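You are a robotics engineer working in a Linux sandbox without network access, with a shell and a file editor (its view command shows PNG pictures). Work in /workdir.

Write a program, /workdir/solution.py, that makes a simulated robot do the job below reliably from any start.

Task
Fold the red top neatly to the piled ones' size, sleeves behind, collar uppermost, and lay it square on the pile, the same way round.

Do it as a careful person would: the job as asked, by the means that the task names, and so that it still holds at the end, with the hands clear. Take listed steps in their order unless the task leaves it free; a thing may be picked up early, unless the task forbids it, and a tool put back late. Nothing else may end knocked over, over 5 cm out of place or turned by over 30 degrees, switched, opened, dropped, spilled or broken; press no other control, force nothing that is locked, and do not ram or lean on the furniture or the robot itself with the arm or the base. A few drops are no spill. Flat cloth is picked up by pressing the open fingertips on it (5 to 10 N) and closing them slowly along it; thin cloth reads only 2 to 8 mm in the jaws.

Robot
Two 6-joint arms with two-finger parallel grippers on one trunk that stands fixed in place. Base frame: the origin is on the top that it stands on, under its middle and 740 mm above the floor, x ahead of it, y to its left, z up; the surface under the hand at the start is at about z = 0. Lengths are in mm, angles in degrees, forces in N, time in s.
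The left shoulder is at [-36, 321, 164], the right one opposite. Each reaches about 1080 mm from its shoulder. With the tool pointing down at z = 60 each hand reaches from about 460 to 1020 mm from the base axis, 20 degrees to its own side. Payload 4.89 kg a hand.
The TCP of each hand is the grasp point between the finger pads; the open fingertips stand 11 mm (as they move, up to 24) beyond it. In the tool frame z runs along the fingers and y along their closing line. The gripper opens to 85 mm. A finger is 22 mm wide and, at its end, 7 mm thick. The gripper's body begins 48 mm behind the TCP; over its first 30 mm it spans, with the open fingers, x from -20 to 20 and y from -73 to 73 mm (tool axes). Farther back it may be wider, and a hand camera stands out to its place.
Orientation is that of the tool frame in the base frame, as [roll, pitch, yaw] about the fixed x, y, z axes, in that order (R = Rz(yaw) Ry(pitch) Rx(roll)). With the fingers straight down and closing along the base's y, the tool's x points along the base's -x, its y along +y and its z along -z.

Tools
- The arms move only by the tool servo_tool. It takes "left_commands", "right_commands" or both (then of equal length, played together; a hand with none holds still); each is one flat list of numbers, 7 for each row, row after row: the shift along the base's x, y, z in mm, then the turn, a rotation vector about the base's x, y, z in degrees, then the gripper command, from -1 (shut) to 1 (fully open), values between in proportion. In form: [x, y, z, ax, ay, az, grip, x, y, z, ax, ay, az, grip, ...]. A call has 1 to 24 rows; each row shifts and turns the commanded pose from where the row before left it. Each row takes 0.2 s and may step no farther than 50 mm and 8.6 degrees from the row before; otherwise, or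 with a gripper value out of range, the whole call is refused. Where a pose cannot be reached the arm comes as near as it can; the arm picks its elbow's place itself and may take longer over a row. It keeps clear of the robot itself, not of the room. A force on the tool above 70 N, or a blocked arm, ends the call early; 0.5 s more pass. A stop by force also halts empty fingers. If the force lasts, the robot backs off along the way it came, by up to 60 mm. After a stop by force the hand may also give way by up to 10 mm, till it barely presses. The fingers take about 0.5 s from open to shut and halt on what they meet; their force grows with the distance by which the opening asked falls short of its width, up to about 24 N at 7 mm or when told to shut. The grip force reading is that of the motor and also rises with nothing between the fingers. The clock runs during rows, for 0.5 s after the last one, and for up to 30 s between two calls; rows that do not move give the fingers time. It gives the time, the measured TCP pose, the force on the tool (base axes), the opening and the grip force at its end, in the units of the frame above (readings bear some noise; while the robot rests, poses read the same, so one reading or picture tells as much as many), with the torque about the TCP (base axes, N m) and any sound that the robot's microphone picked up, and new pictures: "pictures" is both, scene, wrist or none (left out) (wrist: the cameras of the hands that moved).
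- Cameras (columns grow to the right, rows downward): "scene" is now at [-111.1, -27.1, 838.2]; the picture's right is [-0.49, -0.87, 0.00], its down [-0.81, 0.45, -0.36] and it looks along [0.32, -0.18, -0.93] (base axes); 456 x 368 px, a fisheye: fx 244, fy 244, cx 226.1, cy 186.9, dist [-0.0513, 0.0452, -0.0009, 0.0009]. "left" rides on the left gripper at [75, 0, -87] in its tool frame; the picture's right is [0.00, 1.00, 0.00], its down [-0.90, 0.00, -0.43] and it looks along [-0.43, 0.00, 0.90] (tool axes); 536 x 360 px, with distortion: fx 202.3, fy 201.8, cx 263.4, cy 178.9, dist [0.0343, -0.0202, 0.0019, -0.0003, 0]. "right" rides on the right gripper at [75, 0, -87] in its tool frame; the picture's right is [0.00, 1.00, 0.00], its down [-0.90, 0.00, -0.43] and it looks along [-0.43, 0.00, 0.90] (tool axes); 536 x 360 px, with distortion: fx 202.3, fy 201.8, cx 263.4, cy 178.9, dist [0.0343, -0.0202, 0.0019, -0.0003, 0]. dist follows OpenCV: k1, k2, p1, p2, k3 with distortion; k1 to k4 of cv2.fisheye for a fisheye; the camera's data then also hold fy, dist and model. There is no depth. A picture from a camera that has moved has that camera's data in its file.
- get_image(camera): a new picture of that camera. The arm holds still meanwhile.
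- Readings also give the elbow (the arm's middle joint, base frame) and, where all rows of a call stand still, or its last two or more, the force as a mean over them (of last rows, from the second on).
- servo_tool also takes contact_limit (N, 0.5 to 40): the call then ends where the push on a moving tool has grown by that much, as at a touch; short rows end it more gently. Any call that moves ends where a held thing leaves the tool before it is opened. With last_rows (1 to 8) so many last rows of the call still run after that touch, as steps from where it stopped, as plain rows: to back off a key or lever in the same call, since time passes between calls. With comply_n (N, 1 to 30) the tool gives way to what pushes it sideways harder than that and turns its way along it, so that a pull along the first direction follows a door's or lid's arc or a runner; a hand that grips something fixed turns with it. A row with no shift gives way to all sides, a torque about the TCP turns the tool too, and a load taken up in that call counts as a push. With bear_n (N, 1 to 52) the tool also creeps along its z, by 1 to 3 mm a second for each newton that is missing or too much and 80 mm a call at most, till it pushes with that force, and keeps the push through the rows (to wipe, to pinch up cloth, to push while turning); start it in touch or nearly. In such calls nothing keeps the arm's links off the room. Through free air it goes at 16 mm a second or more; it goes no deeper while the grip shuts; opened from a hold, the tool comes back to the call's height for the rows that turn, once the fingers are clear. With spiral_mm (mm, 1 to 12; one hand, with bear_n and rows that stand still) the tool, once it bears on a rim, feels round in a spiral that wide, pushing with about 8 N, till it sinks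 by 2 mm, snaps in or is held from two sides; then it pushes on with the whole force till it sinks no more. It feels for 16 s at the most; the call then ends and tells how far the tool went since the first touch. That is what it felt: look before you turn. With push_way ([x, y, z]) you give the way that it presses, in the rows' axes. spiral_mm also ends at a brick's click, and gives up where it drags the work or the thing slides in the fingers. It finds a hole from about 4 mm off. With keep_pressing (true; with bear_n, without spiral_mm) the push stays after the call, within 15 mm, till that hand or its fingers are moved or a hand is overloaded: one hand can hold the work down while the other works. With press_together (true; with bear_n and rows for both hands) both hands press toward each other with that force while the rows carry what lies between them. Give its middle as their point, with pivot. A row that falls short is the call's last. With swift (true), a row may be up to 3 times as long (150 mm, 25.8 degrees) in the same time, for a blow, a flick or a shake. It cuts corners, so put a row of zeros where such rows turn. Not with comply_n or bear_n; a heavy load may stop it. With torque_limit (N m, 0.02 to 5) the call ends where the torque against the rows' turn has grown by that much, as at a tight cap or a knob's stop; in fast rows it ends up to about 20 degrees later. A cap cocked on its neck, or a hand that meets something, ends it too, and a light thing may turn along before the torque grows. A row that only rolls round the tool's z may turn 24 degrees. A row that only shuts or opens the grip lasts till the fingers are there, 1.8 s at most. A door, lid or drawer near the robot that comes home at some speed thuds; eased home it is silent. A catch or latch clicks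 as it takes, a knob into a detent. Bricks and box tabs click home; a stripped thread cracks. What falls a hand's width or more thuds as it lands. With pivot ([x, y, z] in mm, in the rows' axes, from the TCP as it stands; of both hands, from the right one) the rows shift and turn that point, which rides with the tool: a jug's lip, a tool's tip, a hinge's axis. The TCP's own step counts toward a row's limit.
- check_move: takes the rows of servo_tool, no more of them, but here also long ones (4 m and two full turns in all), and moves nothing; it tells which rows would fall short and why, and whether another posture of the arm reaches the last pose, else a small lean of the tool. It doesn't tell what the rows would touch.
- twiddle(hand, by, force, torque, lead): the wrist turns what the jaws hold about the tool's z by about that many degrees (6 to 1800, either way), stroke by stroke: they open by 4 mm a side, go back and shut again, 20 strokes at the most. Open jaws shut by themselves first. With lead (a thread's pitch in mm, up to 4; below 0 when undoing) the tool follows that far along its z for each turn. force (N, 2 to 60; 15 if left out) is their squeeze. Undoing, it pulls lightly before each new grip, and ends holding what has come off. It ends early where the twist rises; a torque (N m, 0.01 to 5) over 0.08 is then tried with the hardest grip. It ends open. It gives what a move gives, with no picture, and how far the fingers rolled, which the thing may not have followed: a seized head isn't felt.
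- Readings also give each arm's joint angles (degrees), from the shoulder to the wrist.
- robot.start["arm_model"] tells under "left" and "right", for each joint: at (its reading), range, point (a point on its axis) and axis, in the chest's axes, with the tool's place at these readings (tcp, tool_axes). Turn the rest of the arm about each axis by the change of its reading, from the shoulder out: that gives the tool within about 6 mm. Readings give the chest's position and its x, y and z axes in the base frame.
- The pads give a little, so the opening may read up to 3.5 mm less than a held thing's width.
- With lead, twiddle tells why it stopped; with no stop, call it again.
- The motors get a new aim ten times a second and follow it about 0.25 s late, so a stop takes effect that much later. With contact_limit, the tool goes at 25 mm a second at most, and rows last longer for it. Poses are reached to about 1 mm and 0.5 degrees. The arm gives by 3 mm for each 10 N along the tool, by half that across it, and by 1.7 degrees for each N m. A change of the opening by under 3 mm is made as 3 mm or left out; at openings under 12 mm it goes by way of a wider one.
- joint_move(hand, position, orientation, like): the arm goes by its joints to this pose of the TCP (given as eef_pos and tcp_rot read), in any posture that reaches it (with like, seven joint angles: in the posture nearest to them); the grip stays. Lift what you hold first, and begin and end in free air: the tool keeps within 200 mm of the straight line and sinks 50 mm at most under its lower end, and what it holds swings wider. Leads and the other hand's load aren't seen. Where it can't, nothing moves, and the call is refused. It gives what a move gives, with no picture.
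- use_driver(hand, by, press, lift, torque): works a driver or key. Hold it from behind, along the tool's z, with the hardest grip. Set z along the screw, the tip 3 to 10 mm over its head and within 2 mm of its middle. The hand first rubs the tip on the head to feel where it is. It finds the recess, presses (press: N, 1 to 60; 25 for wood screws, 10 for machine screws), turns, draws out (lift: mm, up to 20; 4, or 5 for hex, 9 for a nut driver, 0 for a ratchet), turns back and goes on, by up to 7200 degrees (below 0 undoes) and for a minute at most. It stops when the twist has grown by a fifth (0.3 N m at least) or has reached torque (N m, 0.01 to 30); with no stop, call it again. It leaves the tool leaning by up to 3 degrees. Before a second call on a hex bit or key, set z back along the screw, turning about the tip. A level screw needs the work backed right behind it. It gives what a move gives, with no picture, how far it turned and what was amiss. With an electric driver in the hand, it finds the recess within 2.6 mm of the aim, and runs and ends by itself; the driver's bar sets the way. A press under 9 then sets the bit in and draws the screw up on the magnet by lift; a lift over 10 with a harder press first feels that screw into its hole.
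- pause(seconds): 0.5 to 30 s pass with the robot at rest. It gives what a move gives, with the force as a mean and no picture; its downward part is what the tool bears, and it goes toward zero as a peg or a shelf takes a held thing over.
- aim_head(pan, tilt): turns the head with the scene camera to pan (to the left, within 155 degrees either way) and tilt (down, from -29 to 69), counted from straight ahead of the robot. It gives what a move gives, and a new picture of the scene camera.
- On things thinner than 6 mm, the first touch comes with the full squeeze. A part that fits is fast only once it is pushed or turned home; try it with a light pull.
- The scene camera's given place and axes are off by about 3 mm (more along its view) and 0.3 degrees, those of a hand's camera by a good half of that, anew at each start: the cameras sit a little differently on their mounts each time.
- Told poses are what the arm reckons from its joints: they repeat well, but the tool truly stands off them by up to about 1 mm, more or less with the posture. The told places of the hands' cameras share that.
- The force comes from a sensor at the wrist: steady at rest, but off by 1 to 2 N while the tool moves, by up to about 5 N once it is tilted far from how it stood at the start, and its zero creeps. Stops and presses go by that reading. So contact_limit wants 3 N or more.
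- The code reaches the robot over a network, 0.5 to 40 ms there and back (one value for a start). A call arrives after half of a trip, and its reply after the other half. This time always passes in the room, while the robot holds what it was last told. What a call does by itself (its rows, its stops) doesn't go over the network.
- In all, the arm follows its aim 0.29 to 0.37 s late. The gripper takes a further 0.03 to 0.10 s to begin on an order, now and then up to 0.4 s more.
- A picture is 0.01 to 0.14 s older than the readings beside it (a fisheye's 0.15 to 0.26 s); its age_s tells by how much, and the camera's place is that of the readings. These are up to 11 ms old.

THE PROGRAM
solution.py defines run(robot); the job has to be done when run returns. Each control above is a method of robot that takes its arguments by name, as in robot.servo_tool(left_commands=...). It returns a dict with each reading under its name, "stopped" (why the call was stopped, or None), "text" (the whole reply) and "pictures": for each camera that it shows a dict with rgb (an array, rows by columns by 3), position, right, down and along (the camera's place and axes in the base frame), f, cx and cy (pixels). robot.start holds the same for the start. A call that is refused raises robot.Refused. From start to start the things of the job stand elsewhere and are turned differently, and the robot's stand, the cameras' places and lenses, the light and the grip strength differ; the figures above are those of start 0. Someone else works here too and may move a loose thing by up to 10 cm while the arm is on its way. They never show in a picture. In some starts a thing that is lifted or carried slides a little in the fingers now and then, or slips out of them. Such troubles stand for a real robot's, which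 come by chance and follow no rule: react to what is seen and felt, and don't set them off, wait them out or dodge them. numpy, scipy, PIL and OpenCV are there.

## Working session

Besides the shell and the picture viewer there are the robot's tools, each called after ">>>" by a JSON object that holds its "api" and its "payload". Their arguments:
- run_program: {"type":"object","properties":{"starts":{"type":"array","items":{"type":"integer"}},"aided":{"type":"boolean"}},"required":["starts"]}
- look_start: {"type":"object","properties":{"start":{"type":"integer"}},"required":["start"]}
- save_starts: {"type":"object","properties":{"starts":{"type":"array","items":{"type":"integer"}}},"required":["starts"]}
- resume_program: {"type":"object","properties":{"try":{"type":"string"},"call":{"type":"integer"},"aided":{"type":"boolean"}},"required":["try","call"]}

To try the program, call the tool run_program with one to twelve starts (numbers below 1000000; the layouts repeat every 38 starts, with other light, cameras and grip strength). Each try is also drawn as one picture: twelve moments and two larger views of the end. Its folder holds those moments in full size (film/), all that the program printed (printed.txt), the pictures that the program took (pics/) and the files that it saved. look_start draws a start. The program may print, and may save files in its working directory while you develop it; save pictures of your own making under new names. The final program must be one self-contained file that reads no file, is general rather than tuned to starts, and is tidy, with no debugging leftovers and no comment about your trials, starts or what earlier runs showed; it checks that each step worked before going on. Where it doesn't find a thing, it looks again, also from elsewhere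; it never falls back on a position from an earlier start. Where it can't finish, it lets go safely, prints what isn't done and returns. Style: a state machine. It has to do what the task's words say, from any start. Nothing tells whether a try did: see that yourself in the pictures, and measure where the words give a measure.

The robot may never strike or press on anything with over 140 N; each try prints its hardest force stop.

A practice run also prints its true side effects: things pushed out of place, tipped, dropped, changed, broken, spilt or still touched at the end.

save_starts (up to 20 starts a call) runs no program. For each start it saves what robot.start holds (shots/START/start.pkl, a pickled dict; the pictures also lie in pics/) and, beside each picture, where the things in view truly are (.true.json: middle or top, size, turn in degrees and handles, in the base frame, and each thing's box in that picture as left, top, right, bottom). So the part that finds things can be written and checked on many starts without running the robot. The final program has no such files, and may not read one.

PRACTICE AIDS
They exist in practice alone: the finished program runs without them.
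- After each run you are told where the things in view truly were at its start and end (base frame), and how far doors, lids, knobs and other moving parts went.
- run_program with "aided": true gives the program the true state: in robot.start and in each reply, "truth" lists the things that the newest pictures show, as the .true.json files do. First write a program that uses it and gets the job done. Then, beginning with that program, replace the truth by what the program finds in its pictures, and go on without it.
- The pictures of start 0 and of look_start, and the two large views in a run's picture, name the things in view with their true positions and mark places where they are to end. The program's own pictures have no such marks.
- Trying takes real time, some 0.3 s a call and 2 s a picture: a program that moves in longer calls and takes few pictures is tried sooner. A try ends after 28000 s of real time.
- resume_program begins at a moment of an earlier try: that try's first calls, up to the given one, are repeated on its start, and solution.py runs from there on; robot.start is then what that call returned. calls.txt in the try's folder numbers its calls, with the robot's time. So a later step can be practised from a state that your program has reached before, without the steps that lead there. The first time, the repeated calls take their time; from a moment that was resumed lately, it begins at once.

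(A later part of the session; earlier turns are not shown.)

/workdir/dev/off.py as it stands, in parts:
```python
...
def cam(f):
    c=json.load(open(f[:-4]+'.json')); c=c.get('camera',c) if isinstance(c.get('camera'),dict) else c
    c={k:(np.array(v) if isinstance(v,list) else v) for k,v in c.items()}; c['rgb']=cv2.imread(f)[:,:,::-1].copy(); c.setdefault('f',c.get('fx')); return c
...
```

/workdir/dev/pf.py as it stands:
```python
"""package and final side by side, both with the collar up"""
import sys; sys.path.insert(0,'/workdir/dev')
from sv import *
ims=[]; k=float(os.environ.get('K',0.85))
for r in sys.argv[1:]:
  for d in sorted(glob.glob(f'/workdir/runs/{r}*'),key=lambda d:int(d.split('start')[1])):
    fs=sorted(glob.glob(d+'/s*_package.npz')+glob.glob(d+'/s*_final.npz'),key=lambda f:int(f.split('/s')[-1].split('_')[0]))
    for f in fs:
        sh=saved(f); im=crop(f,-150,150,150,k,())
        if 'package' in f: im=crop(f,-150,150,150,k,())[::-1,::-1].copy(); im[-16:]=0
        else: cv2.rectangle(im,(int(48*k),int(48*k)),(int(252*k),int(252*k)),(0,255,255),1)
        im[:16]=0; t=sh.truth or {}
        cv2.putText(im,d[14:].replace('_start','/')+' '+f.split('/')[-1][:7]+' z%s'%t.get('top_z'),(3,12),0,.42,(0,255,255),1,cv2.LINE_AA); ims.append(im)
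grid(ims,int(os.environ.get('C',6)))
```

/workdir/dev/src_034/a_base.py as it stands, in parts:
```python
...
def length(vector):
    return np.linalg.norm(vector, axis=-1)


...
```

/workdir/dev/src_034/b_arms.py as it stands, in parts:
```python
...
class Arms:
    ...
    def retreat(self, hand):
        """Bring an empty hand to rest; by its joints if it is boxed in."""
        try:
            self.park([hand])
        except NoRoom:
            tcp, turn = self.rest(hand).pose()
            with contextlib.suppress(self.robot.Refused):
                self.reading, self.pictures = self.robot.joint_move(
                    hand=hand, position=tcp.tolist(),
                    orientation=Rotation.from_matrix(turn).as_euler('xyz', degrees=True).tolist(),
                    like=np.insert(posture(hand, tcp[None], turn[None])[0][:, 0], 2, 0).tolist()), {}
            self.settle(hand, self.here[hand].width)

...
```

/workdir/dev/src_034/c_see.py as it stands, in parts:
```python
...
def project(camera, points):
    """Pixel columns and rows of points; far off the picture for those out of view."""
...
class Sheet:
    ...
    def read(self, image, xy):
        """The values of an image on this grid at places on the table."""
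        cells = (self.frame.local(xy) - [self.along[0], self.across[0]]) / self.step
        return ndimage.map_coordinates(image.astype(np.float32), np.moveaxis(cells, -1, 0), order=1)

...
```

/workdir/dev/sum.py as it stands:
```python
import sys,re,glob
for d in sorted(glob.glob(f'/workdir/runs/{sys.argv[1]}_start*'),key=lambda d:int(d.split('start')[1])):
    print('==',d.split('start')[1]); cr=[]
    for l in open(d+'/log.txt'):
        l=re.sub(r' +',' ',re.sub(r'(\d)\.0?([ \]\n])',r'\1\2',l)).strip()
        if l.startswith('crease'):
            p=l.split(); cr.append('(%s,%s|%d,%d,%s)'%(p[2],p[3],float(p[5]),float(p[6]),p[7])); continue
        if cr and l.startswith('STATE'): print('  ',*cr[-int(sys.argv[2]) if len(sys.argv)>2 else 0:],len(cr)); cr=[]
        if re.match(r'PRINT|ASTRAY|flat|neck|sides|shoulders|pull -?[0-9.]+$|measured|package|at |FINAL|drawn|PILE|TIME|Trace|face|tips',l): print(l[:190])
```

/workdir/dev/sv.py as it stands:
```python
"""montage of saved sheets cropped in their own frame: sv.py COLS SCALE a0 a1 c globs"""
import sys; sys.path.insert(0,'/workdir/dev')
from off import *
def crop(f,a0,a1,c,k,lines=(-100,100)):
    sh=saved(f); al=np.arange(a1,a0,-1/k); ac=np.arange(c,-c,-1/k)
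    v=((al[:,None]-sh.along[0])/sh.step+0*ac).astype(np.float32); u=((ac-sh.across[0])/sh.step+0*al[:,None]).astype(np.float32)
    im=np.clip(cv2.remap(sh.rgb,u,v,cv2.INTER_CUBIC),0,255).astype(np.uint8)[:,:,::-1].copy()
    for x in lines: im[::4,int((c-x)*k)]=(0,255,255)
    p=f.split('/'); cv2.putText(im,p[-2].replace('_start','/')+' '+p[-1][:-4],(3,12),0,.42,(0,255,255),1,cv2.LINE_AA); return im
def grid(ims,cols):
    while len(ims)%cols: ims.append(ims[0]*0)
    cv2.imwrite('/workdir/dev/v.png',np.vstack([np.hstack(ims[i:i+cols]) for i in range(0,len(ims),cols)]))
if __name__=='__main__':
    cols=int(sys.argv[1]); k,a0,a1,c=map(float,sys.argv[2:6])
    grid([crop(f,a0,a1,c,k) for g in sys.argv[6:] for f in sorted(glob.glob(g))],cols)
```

>>> {"api": "run_program", "payload": {"starts": [38,39,44,47,49,51], "aided": false}}

```text
start 38: the program ran to its end; ended at 221 s after 86 calls; force stops 0; side effects: none; picture: runs/035_start38/film.png
truly, at the start (base frame, mm): red thermal top middle [183.0, -75.0, 27.0], its own corners (two of the hem, then the upper outer ends) [[136.0, 9.0, 2.0], [264.0, -181.0, 4.0], [191.0, -127.0, 1.0], [167.0, -67.0, 1.0]], the middle of its top edge [272.0, -85.0, 2.0], 16% lying open; dust guard middle [412.0, -560.0, 46.0], turned -90.0 degrees; star knob middle [400.0, -460.0, 12.0], turned -90.0 degrees; clamp disc middle [400.0, -660.0, 6.0], turned -90.0 degrees; brush stand middle [260.0, -590.0, 66.0], turned -90.0 degrees; leaflet middle [688.0, -750.0, 133.0], turned -90.0 degrees; folded blue thermal top middle [266.0, 172.0, 39.0], turned -80.0 degrees
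truly, at the end (base frame, mm): red thermal top middle [241.0, 175.0, 67.0], its own corners (two of the hem, then the upper outer ends) [[254.0, 158.0, 62.0], [283.0, 215.0, 58.0], [319.0, 147.0, 57.0], [298.0, 173.0, 58.0]], the middle of its top edge [363.0, 199.0, 50.0], 22% lying open; dust guard middle [412.0, -560.0, 46.0], turned -90.0 degrees; folded blue thermal top middle [266.0, 172.0, 39.0], turned -80.0 degrees; star knob middle [400.0, -460.0, 12.0], turned -90.0 degrees; folded green thermal top middle [248.0, 186.0, 13.0], turned -83.0 degrees; clamp disc middle [400.0, -660.0, 6.0], turned -90.0 degrees; brush stand middle [260.0, -590.0, 66.0], turned -90.0 degrees
Done.

start 39: the program ran to its end; ended at 218 s after 90 calls; force stops 0; side effects: none; picture: runs/035_start39/film.png
truly, at the start (base frame, mm): red thermal top middle [305.0, -30.0, 27.0], its own corners (two of the hem, then the upper outer ends) [[400.0, -45.0, 2.0], [171.0, -29.0, 4.0], [259.0, -5.0, 1.0], [321.0, -23.0, 1.0]], the middle of its top edge [242.0, -95.0, 2.0], 16% lying open; folded blue thermal top middle [568.0, -310.0, 39.0], turned 118.0 degrees; folded green thermal top middle [574.0, -319.0, 13.0], turned 115.0 degrees
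truly, at the end (base frame, mm): red thermal top middle [594.0, -311.0, 68.0], its own corners (two of the hem, then the upper outer ends) [[538.0, -315.0, 63.0], [589.0, -386.0, 64.0], [530.0, -312.0, 59.0], [544.0, -364.0, 59.0]], the middle of its top edge [497.0, -365.0, 59.0], 21% lying open; folded blue thermal top middle [568.0, -310.0, 39.0], turned 118.0 degrees; folded green thermal top middle [574.0, -319.0, 13.0], turned 115.0 degrees
Done.

start 44: the program ran to its end; ended at 521 s after 217 calls; force stops 1, the hardest at 70 N; side effects: thermal top is still touched; picture: runs/035_start44/film.png
truly, at the start (base frame, mm): red thermal top middle [261.0, -74.0, 27.0], its own corners (two of the hem, then the upper outer ends) [[330.0, -142.0, 2.0], [154.0, 5.0, 4.0], [239.0, -27.0, 1.0], [279.0, -77.0, 1.0]], the middle of its top edge [173.0, -89.0, 2.0], 16% lying open; folded blue thermal top middle [511.0, -262.0, 39.0], turned 156.0 degrees; folded green thermal top middle [536.0, -258.0, 13.0], turned 153.0 degrees
truly, at the end (base frame, mm): red thermal top middle [263.0, 161.0, 73.0], its own corners (two of the hem, then the upper outer ends) [[203.0, 80.0, 4.0], [250.0, 167.0, 231.0], [230.0, 191.0, 1.0], [296.0, 229.0, 1.0]], the middle of its top edge [280.0, 67.0, 5.0], 13% lying open; folded blue thermal top middle [511.0, -262.0, 39.0], turned 156.0 degrees; folded green thermal top middle [536.0, -258.0, 13.0], turned 153.0 degrees; star knob middle [-78.0, 78.0, 12.0], turned 135.0 degrees; brush stand middle [-93.0, 243.0, 66.0], turned 136.0 degrees
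take_heap: a move was stopped: stopped in row 4 (left hand): the force on the tool passed its limit at 70 N (the readings are from after the stop); the commanded pose is now the measured one
lay_on_pile: the top is not folded neatly: it is not the size of the pile
verify: the top on the pile is not right: it is not the size of the pile
hand_over: the end of the cloth is not to be seen

start 47: the program ran to its end; ended at 521 s after 220 calls; force stops 0; side effects: thermal top is still touched; picture: runs/035_start47/film.png
truly, at the start (base frame, mm): red thermal top middle [256.0, 2.0, 27.0], its own corners (two of the hem, then the upper outer ends) [[349.0, -23.0, 2.0], [123.0, 17.0, 4.0], [213.0, 32.0, 1.0], [273.0, 8.0, 1.0]], the middle of its top edge [187.0, -56.0, 2.0], 16% lying open; folded blue thermal top middle [547.0, -185.0, 39.0], turned 133.0 degrees; folded green thermal top middle [560.0, -190.0, 13.0], turned 130.0 degrees
truly, at the end (base frame, mm): red thermal top middle [424.0, -18.0, 350.0], its own corners (two of the hem, then the upper outer ends) [[435.0, -323.0, 476.0], [418.0, 403.0, 469.0], [425.0, 141.0, 287.0], [431.0, -191.0, 317.0]], the middle of its top edge [434.0, -29.0, 251.0], 21% lying open
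read_face: the top does not lie flat
verify: the top on the pile is not right: a part of it sticks out

start 49: the program ran to its end; ended at 217 s after 90 calls; force stops 0; side effects: none; picture: runs/035_start49/film.png
truly, at the start (base frame, mm): red thermal top middle [258.0, 39.0, 27.0], its own corners (two of the hem, then the upper outer ends) [[330.0, -25.0, 2.0], [147.0, 113.0, 4.0], [233.0, 85.0, 1.0], [276.0, 37.0, 1.0]], the middle of its top edge [170.0, 19.0, 2.0], 16% lying open; folded blue thermal top middle [565.0, -275.0, 39.0], turned 132.0 degrees; folded green thermal top middle [577.0, -281.0, 13.0], turned 130.0 degrees
truly, at the end (base frame, mm): red thermal top middle [586.0, -265.0, 69.0], its own corners (two of the hem, then the upper outer ends) [[507.0, -261.0, 60.0], [585.0, -327.0, 60.0], [520.0, -249.0, 59.0], [556.0, -322.0, 62.0]], the middle of its top edge [500.0, -346.0, 66.0], 22% lying open; folded blue thermal top middle [565.0, -275.0, 39.0], turned 132.0 degrees; folded green thermal top middle [577.0, -281.0, 13.0], turned 130.0 degrees
Done.

start 51: the program ran to its end; ended at 522 s after 226 calls; force stops 0; side effects: none; picture: runs/035_start51/film.png
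truly, at the start (base frame, mm): red thermal top middle [254.0, 35.0, 27.0], its own corners (two of the hem, then the upper outer ends) [[309.0, -44.0, 2.0], [162.0, 133.0, 4.0], [240.0, 86.0, 1.0], [270.0, 29.0, 1.0]], the middle of its top edge [164.0, 36.0, 2.0], 16% lying open; folded blue thermal top middle [527.0, -185.0, 39.0], turned 125.0 degrees; folded green thermal top middle [536.0, -193.0, 13.0], turned 123.0 degrees
truly, at the end (base frame, mm): red thermal top middle [547.0, -177.0, 68.0], its own corners (two of the hem, then the upper outer ends) [[491.0, -186.0, 57.0], [529.0, -230.0, 57.0], [470.0, -170.0, 61.0], [522.0, -231.0, 66.0]], the middle of its top edge [457.0, -233.0, 60.0], 23% lying open; folded green thermal top middle [536.0, -193.0, 13.0], turned 123.0 degrees; folded blue thermal top middle [527.0, -185.0, 39.0], turned 125.0 degrees
verify: the top on the pile is not right: a part of it sticks out
take_heap: a pinch caught no cloth
verify: the top on the pile is not right: a part of it sticks out
take_heap: a pinch caught no cloth
take_heap: a pinch caught no cloth
take_heap: a pinch caught no cloth
take_heap: a pinch caught no cloth
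take_heap: a pinch caught no cloth
```

```bash
cd /workdir; python3 dev/sum.py 035 | grep -v -E "^(measured|tips|face|pull|neck|   \()" | cut -c1-170; K=1.0 C=5 python3 dev/pf.py 035
```

```text
== 38
flat [396 -6] -1.4 length 389 width 318
sides [ 93 96 99 101 104 104 104 102 101 96 96 102 99 101 99 101 101] [86 91 94 97 97 97 97 95 95 92 89 86 82 77 73 69 64] true neck None
shoulders 54 [345 381] hang 358
drawn 470 lower [142 -0] 0 hem 70 width 0
package 2.6 187.8 207.3 out 13.8 pile 191.1 188.9
at [-4 8] []
package 1.3 204.1 201.9 out 13 pile 191.1 188.9
FINAL [ 5 -1] astray [12 7] [] true neck None
PRINT Done.
== 39
flat [403 16] 1.4 length 421 width 322
sides [ 98 99 101 101 101 99 98 96 95 93 90 90 88 84 81 81 83] [89 88 88 88 85 84 83 82 81 82 80 82 82 83 85 84 85] true neck None
shoulders 65 [365 357] hang 374
drawn 470 lower [130 5] 2.1 hem 4 width 181
package -1.4 200.9 193.8 out 9.1 pile 197.5 192.6
at [-5 2] []
package 0.9 208.2 197.5 out 9.3 pile 197.5 192.6
FINAL [3 6] astray [8 8] [] true neck None
PRINT Done.
== 44
ASTRAY left 5 [174 -9 2] [-0 0]
PRINT take_heap: a move was stopped: stopped in row 4 (left hand): the force on the tool passed its limit at 70 N (the readings are from after the stop); the commanded po
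flat [401 4] 3.6 length 401 width 297
sides [ 88 87 93 95 101 113 114 125 135 131 116 112 110 113 113 110 99] [100 95 91 85 83 77 76 74 76 77 76 79 79 79 79 74 74] true neck None
shoulders 60 [378 354] hang 360
drawn 470 lower [122 10] 5.2 hem -18 width 184.5
package 0.5 232.4 210.9 out 26.9 pile 194.8 193.2
at [-6 11] ['it is not the size of the pile', 'a part of it sticks out']
PRINT lay_on_pile: the top is not folded neatly: it is not the size of the pile
flat [391 -18] -1.8 length 400 width 303
flat [398 11] 4 length 408 width 310
sides [ 93 101 105 108 107 104 102 98 93 93 93 93 90 89 86 84 84] [95 98 98 97 95 92 89 85 82 82 83 82 82 86 90 95 89] true neck None
shoulders 65 [365 352] hang 361.5
drawn 470 lower [134 -16] 1.4 hem -5 width 198.5
package 1.2 203.4 205.6 out 3.6 pile 195.1 191.1
at [1 2] []
package -3.2 213.2 218.6 out 14.2 pile 195.1 191.1
FINAL [2 2] astray [11 16] ['it is not the size of the pile'] true neck None
PRINT verify: the top on the pile is not right: it is not the size of the pile
PRINT hand_over: the end of the cloth is not to be seen
TIME UP
== 47
flat [387 24] 4 length 359 width 319
PRINT read_face: the top does not lie flat
flat [387 -28] -2.1 length 386 width 313
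flat [401 14] 0.7 length 411 width 308
sides [ 83 95 98 101 102 102 101 98 96 93 90 87 87 86 84 87 90] [94 94 94 94 92 91 88 85 83 80 79 77 74 70 68 64 61] true neck None
shoulders 54 [372 324] hang 352
drawn 470 lower [143 -14] 4.8 hem -5 width 191
package -4.3 194.5 204.1 out 13.7 pile 195 190.2
at [-2 -2] []
package -3.1 205.6 213.5 out 19.4 pile 195 190.2
FINAL [ 3 -1] astray [ 8 13] ['a part of it sticks out'] true neck None
PRINT verify: the top on the pile is not right: a part of it sticks out
flat [403 1] 0 length 414 width 310
flat [399 6] 1.8 length 401 width 317
TIME UP
== 49
flat [403 11] -0.4 length 413 width 316
sides [114 113 113 111 108 105 99 98 96 96 96 93 96 102 107 110 111] [ 97 100 98 97 98 97 93 91 89 87 83 81 79 76 73 79 83] true neck None
shoulders 65 [369 352] hang 366.5
drawn 470 lower [135 5] 0.5 hem 1 width 209.5
package -0.3 195.9 211.1 out 2.7 pile 195.9 191.1
at [2 5] []
package -1.5 208.2 205.5 out 12 pile 195.9 191.1
FINAL [ 3 -0] astray [9 7] [] true neck None
PRINT Done.
== 51
flat [400 20] 3.2 length 421 width 312
sides [93 96 98 98 99 98 97 95 92 90 90 90 89 87 89 90 89] [97 97 97 95 92 91 91 91 89 87 85 83 80 77 73 70 64] true neck None
shoulders 54 [370 341] hang 374.5
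drawn 470 lower [143 5] 1 hem 17 width 190
package -2.6 204.8 197.7 out 7 pile 197.5 192.5
at [-0 -1] []
package 0.2 213.9 200.8 out 23 pile 197.5 192.5
FINAL [13 -7] astray [22 11] ['a part of it sticks out'] true neck None
PRINT verify: the top on the pile is not right: a part of it sticks out
PRINT take_heap: a pinch caught no cloth
flat [387 0] 1.4 length 402 width 316
flat [391 16] 1.8 length 414 width 316
sides [90 95 96 99 99 99 98 93 93 95 95 95 96 96 98 97 99] [ 97 100 103 104 106 104 103 100 97 94 92 91 88 88 89 89 91] true neck None
shoulders 65 [357 357] hang 369
drawn 470 lower [145 19] -2.9 hem 14 width 191
package 0.7 202.6 201.5 out 4 pile 196.8 192.4
at [0 1] []
package 0 211 202 out 15.3 pile 196.8 192.4
FINAL [11 -6] astray [18 11] ['a part of it sticks out'] true neck None
PRINT verify: the top on the pile is not right: a part of it sticks out
PRINT take_heap: a pinch caught no cloth
PRINT take_heap: a pinch caught no cloth
PRINT take_heap: a pinch caught no cloth
PRINT take_heap: a pinch caught no cloth
PRINT take_heap: a pinch caught no cloth
TIME UP
```

View /workdir/dev/v.png

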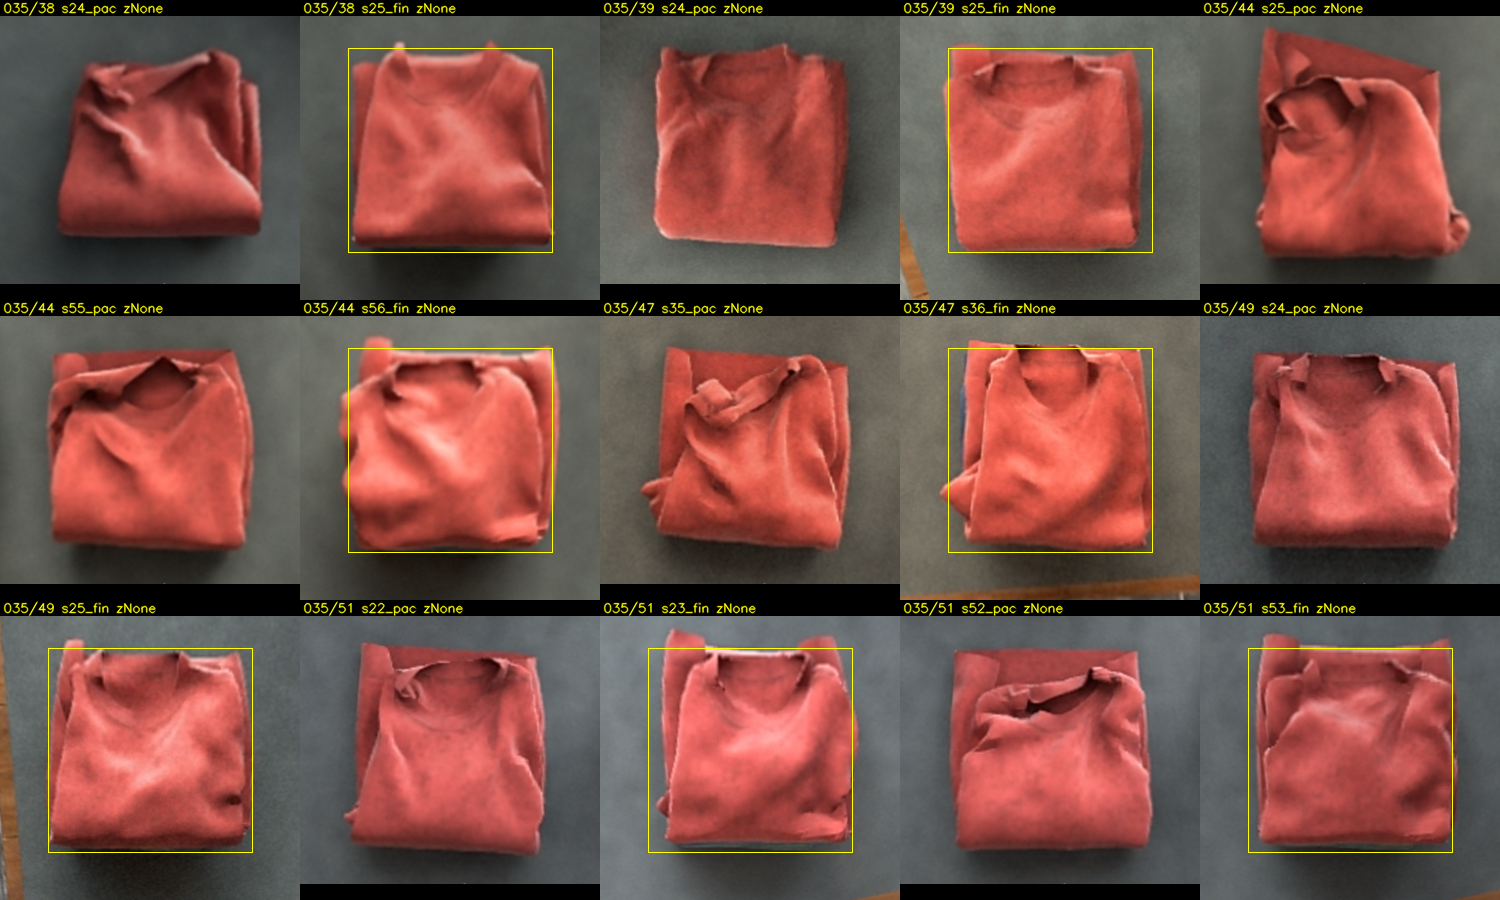

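```bash
cd /workdir; cat > dev/flats.py <<'E'
"""for each strip: the flat view before it, the state after the first side, and the strip"""
import sys; sys.path.insert(0,'/workdir/dev')
from sv import *
ims=[]; k=float(os.environ.get('K',0.62))
for r in sys.argv[1:]:
  for d in sorted(glob.glob(f'/workdir/runs/{r}*'),key=lambda d:int(d.split('start')[1])):
    fs=sorted(glob.glob(d+'/s*.npz'),key=lambda f:int(f.split('/s')[-1].split('_')[0]))
    for j,f in enumerate(fs):
      if 'strip' in f:
        n=[i for i in range(j) if 'neck' in fs[i]][-1]
        flats=[i for i in range(n,j) if 'flat' in fs[i]]
        ims+=[crop(g,-50,460,190,k) for g in (fs[n-1],fs[flats[2]],f)]
grid(ims,int(os.environ.get('C',6)))
E
python3 dev/flats.py 035; python3 dev/sum.py 035 | grep -E "^(==|sides|   \()" | cut -c1-190
```

```text
== 38
   (65,23|315,-30,125) (29,3|350,-98,100) (5,-21|350,-150,100) 3
   (65,68|315,-30,125) (47,51|275,-98,100) (31,33|235,-150,100) (8,3|229,-201,100) (-2,-12|244,-219,100) 5
sides [ 93 96 99 101 104 104 104 102 101 96 96 102 99 101 99 101 101] [86 91 94 97 97 97 97 95 95 92 89 86 82 77 73 69 64] true neck None
== 39
   (68,60|315,-30,125) (57,60|275,-97,100) (35,29|235,-149,100) (11,5|253,-201,100) (-3,-5|271,-223,100) 5
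   (71,83|315,-30,125) (53,60|275,-97,100) (35,26|235,-149,100) (9,-3|262,-201,100) (-2,-13|297,-217,100) 5
sides [ 98 99 101 101 101 99 98 96 95 93 90 90 88 84 81 81 83] [89 88 88 88 85 84 83 82 81 82 80 82 82 83 85 84 85] true neck None
== 44
   (71,39|315,-30,125) (43,45|350,-97,100) (33,39|310,-149,100) (13,21|292,-201,100) (1,11|268,-232,100) (1,11|238,-237,100) (-4,-14|208,-217,150) 7
   (55,27|315,-30,125) (23,-1|350,-99,100) (3,-9|350,-147,100) 3
sides [ 88 87 93 95 101 113 114 125 135 131 116 112 110 113 113 110 99] [100 95 91 85 83 77 76 74 76 77 76 79 79 79 79 74 74] true neck None
   (58,39|315,-30,125) (37,33|350,-98,100) (11,19|350,-151,100) (1,9|326,-184,100) (1,9|302,-195,100) (-1,7|278,-203,100) 6
   (67,59|315,-30,125) (43,49|275,-97,100) (31,33|235,-150,100) (11,1|229,-201,100) (-1,-7|259,-227,100) 5
sides [ 93 101 105 108 107 104 102 98 93 93 93 93 90 89 86 84 84] [95 98 98 97 95 92 89 85 82 82 83 82 82 86 90 95 89] true neck None
== 47
   (68,30|315,-30,125) (37,21|350,-97,100) (13,-3|350,-150,100) (1,-15|350,-177,100) 4
   (59,58|315,-30,125) (43,58|275,-98,100) (25,37|235,-150,100) (7,1|199,-200,100) (-3,-7|217,-218,100) 5
sides [ 83 95 98 101 102 102 101 98 96 93 90 87 87 86 84 87 90] [94 94 94 94 92 91 88 85 83 80 79 77 74 70 68 64 61] true neck None
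== 49
   (72,74|315,-30,125) (53,64|275,-97,100) (27,28|235,-149,100) (8,-3|232,-201,100) (0,-11|265,-220,100) 5
   (59,33|315,-30,125) (33,31|350,-98,100) (11,21|350,-151,100) (3,9|320,-187,100) (1,1|302,-199,100) 5
sides [114 113 113 111 108 105 99 98 96 96 96 93 96 102 107 110 111] [ 97 100 98 97 98 97 93 91 89 87 83 81 79 76 73 79 83] true neck None
== 51
   (68,24|315,-30,125) (27,7|350,-97,100) (3,-13|350,-150,100) 3
   (65,59|315,-30,125) (51,59|275,-98,100) (29,39|235,-150,100) (7,1|205,-201,100) (-1,-7|223,-219,100) 5
sides [93 96 98 98 99 98 97 95 92 90 90 90 89 87 89 90 89] [97 97 97 95 92 91 91 91 89 87 85 83 80 77 73 70 64] true neck None
   (63,71|315,-30,125) (42,45|275,-98,100) (21,9|235,-150,100) (2,-6|270,-196,100) 4
   (55,59|315,-30,125) (37,29|275,-99,100) (17,11|299,-151,100) (3,3|317,-182,100) 4
sides [90 95 96 99 99 99 98 93 93 95 95 95 96 96 98 97 99] [ 97 100 103 104 106 104 103 100 97 94 92 91 88 88 89 89 91] true neck None
```

View /workdir/dev/v.png

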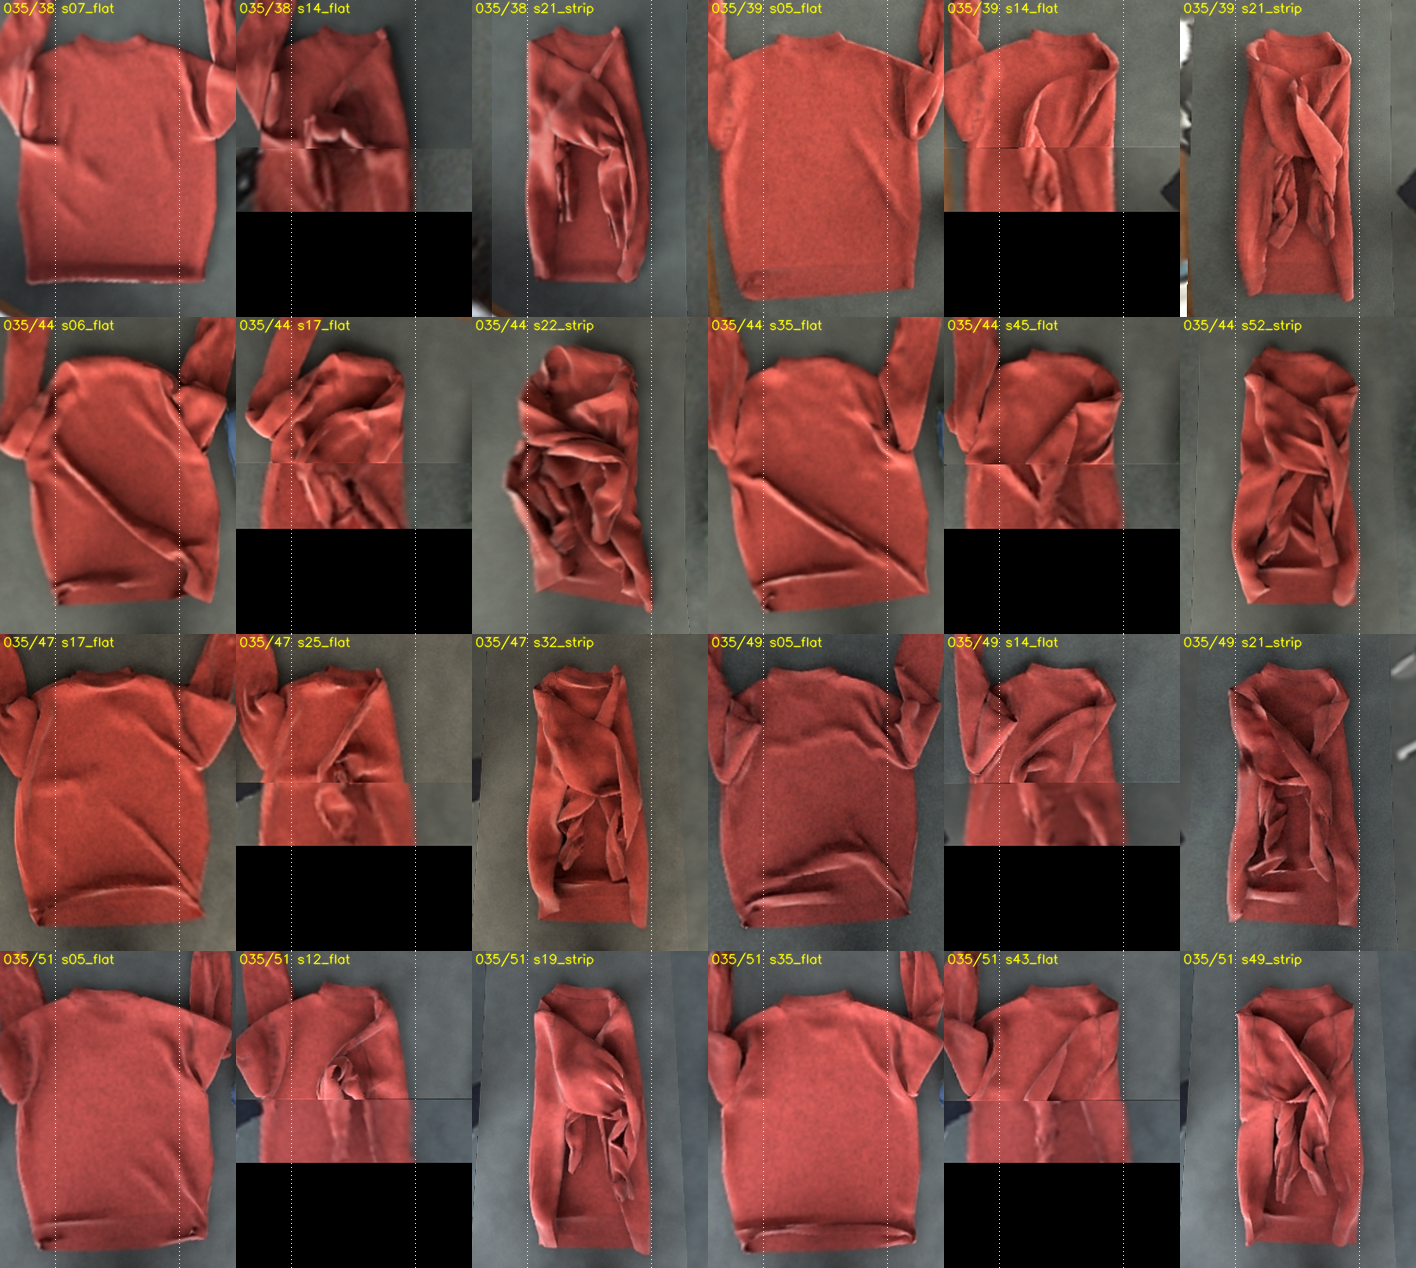

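```bash
cd /workdir; grep -E "STATE verify" -B8 -A3 runs/035_start51/log.txt | cut -c1-130 | head -14; grep -A40 "PRINT verify" runs/035_start44/log.txt | grep -v "plans" | cut -c1-150 | head -50; ls runs/035_start51/pics | tr '\n' ' ' | cut -c1-1500
```

```text
   at [-0. -1.] []
   plans [('left+right', 10, 24)]
#78 servo7 t=188.6 r=1553 [235.  59.  45.] w61.6 f[ 0. -0.  1.] [345.  -3.  46.] w61.2 f[-1.  1.  2.]
#79 servo5 t=191.0 r=1602 [222.  31.  32.] w7.7 f[ 3.  2. 16.] [332. -29.  29.] w31.1 f[-1.  2. 12.]
#80 servo15 t=195.5 r=1680 [ 383. -208.  263.] w7.3 f[ 0. -1. -0.] [ 455. -320.  262.] w7.7 f[-1.  2. -0.]
   pile shift [ 0. -3.]
#81 servo16 t=200.4 r=1762 [567. -90.  89.] w7.3 f[ 0. -2.  1.] [ 637. -199.   90.] w7.7 f[-1.  2.  5.]
#82 servo5 t=202.3 r=1785 [602. -68. 185.] w32.5 f[ 1. -0.  0.] [ 673. -177.  184.] w31.5 f[0. 1. 1.]
STATE verify
#83 servo14 t=206.2 r=1796 [449. 469. 353.] w32.5 f[ 0. -0.  1.] [ 518. -196.  354.] w85.0 f[0. 0. 0.]
#84 servo7 t=208.6 r=1799 [450. 469. 353.] w32.5 f[ 0. -0.  0.] [ 449. -471.  338.] w85.0 f[-0.  0.  0.]
   measured [213. 200.] [ 2. 23.  5.  6.] fill 85.9
--
   at [0. 1.] []
PRINT verify: the top on the pile is not right: it is not the size of the pile
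STATE start_over
#196 servo1 t=458.6 r=3844 [450. 469. 351.] w50.0 f[-0.  0. -0.] [ 452. -470.  342.] w85.2 f[-1.  1. -0.]
STATE take_heap
#198 servo8 t=461.4 r=3851 [ 433. -316.  100.] w60.0 f[0. 0. 0.] [ 451. -471.  342.] w85.2 f[-1.  1. -0.]
#199 servo4 t=463.6 r=3874 [ 434. -314.   81.] w6.0 f[-1.  0.  4.] [ 451. -471.  342.] w85.2 f[-1.  1.  0.]
STATE hand_over
#200 servo24 t=469.6 r=3934 [279. 248. 375.] w5.3 f[ 0. -0. -2.] [ 452. -470.  342.] w85.2 f[-0.  0.  0.]
#201 servo1 t=470.4 r=3942 [279. 248. 375.] w5.3 f[-0.  0. -1.] [ 452. -470.  342.] w85.2 f[-0.  0.  0.]
tip [406. -49.] -75 height 350
#202 servo24 t=476.4 r=3995 [277. 249. 146.] w5.3 f[ 0. -0. -0.] [ 452. -470.  342.] w85.2 f[-0.  1.  1.]
#203 servo2 t=477.4 r=4004 [279. 249. 145.] w5.3 f[-0. -0. -0.] [ 452. -470.  341.] w85.2 f[-0.  0.  0.]
tip [256.  20.] -11 height 120.0
#204 servo24 t=484.3 r=4060 [259. 176. 240.] w5.3 f[ 0. -0. -1.] [ 452. -470.  341.] w85.2 f[-0.  1.  0.]
#205 servo4 t=485.7 r=4078 [279. 249. 145.] w5.3 f[ 0.  0. -0.] [ 452. -470.  342.] w85.2 f[-0.  1.  0.]
tip [256.  17.] -9 height 120.0
PRINT hand_over: the end of the cloth is not to be seen
STATE start_over
#206 servo24 t=491.7 r=4126 [258. 177. 273.] w5.3 f[-0.  0. -2.] [ 452. -470.  341.] w85.2 f[-0.  0.  0.]
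#207 servo4 t=493.2 r=4139 [278. 248. 185.] w5.3 f[ 0. -0. -1.] [ 452. -470.  342.] w85.2 f[-0.  1.  0.]
#208 servo1 t=494.6 r=4150 [278. 249. 183.] w50.3 f[ 0. -0. -0.] [ 452. -470.  342.] w85.2 f[-0.  1.  0.]
#209 servo5 t=496.4 r=4153 [448. 469. 352.] w50.3 f[0. 0. 0.] [ 452. -470.  342.] w85.2 f[-0.  0.  0.]
STATE take_heap
   pile shift [ 0. -3.]
#211 servo6 t=498.9 r=4161 [258. 139.  48.] w60.4 f[0. 0. 0.] [ 452. -470.  341.] w85.2 f[-0.  0.  0.]
#212 servo4 t=501.0 r=4178 [259. 139.  29.] w6.8 f[-0. -0.  4.] [ 452. -470.  342.] w85.2 f[-0.  1.  0.]
STATE hand_over
#213 servo24 t=506.9 r=4241 [278. 248. 376.] w6.0 f[ 0.  0. -1.] [ 452. -470.  341.] w85.2 f[-0.  1.  0.]
#214 servo2 t=508.0 r=4251 [279. 249. 376.] w6.0 f[ 0.  0. -2.] [ 452. -470.  341.] w85.2 f[-0.  1.  0.]
tip [376. -70.] 69 height 350
#215 servo24 t=513.9 r=4302 [277. 249. 146.] w5.3 f[ 0.  0. -0.] [ 452. -470.  342.] w85.2 f[-0.  1.  0.]
#216 servo2 t=515.0 r=4311 [278. 249. 145.] w5.3 f[-0.  0. -1.] [ 452. -470.  341.] w85.2 f[-0.  1.  1.]
tip [205.  26.] -32 height 120.0
#217 servo24 t=521.0 r=4361 [258. 178. 239.] w5.3 f[-0. -0. -1.] [ 452. -470.  341.] w85.2 f[0. 1. 0.]
TIME UP
000_left.json 000_left.png 000_right.json 000_right.png 000_scene.json 000_scene.png 002_scene.json 002_scene.png 006_right.json 006_right.png 006_scene.json 006_scene.png 009_scene.json 009_scene.png 010_left.json 010_left.png 010_right.json 010_right.png 010_scene.json 010_scene.png 011_scene.json 011_scene.png 016_scene.json 016_scene.png 024_scene.json 024_scene.png 033_scene.json 033_scene.png 037_left.json 037_left.png 037_right.json 037_right.png 037_scene.json 037_scene.png 046_left.json 046_left.png 046_right.json 046_right.png 046_scene.json 046_scene.png 047_left.json 047_left.png 047_right.json 047_right.png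 047_scene.json 047_scene.png 048_left.json 048_left.png 048_right.json 048_right.png 048_scene.json 048_scene.png 052_scene.json 052_scene.png 053_right.json 053_right.png 053_scene.json 053_scene.png 054_scene.json 054_scene.png 055_scene.json 055_scene.png 060_left.json 060_left.png 060_right.json 060_right.png 060_scene.json 060_scene.png 061_left.json 061_left.png 061_right.json 061_right.png 061_scene.json 061_scene.png 064_scene.json 064_scene.png 065_scene.json 065_scene.png 066_scene.json 066_scene.png 067_scene.json 067_scene.png 068_scene.json 068_scene.png 071_left.json 071_left.png 071_right.json 071_right.png 071_scene.json 071_scene.png 077_left.json 077_left.png 077_right.json 077_right.png 077_scene.json 077_scene.png 084_scene.json 084_scene.png 087_scene.json 087_scene.png 088_left.json 088_left.png 088_right.json 088_right.png 088_scene.json
```

View /workdir/runs/035_start51/film.png

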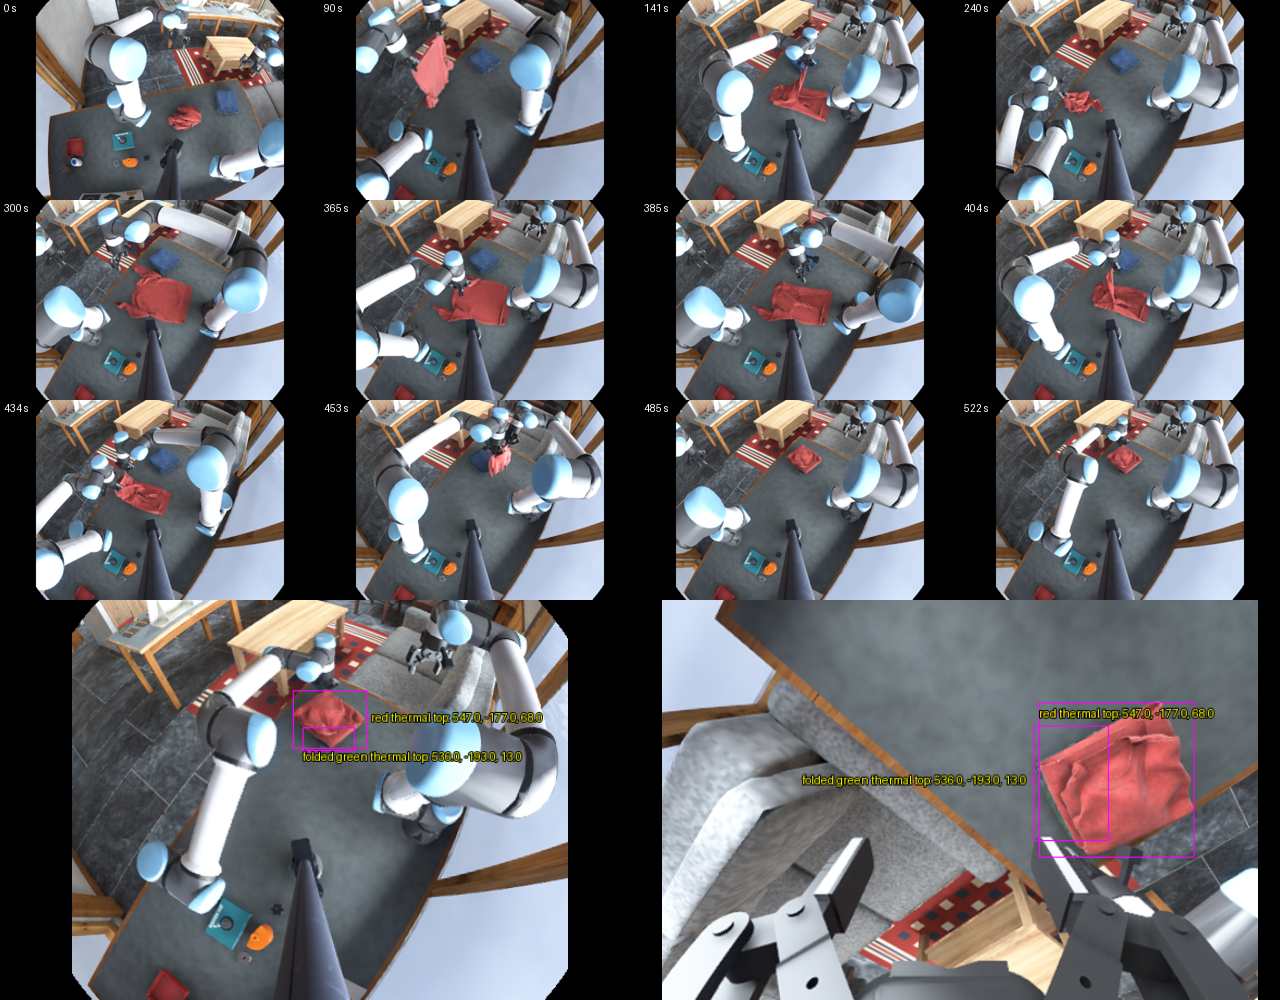

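```bash
cd /workdir; cat > dev/endv.py <<'E'
"""raw views after each lay-down: scene zoom and the parked right camera"""
import sys,glob,re; sys.path.insert(0,'/workdir/dev')
from off import *
ims=[]
for r in sys.argv[1:]:
  for d in sorted(glob.glob(f'/workdir/runs/{r}*'),key=lambda d:int(d.split('start')[1])):
    L=open(d+'/log.txt').read(); m=re.findall(r'origin=\(\[\s*([-\d.]+),\s*([-\d.]+)\]\), heading=\(?([-\d.]+)',L)[-1]; P=np.array([float(m[0]),float(m[1]),55])
    im=cv2.imread(d+'/film.png'); f=sorted(glob.glob(d+'/film/*'))
    pics=sorted(glob.glob(d+'/pics/*_scene.png'))
    for p in pics:
        if not os.path.exists(p.replace('scene','right')) and not os.path.exists(p.replace('scene','left')): continue
        c=cam(p); u,v=project(c,P); u,v=int(u),int(v)
        h=[cam(p.replace('scene',k)) for k in ('left','right') if os.path.exists(p.replace('scene',k))]
        if not any(length(x['position'][:2]-P[:2])<130 and 420<x['position'][2]<470 for x in h): continue
        z=cv2.resize(np.pad(c['rgb'],((60,60),(60,60),(0,0)))[v+10:v+110,u+10:u+110,::-1],None,fx=3.6,fy=3.6,interpolation=cv2.INTER_CUBIC).copy()
        cv2.putText(z,d[14:]+' '+os.path.basename(p)[:3],(3,14),0,.5,(0,255,255),1,cv2.LINE_AA); ims.append(z)
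C=4
while len(ims)%C: ims.append(ims[0]*0)
cv2.imwrite('/workdir/dev/v.png',np.vstack([np.hstack(ims[i:i+C]) for i in range(0,len(ims),C)]))
E
python3 dev/endv.py 034 035
```

```text
(no output)
```

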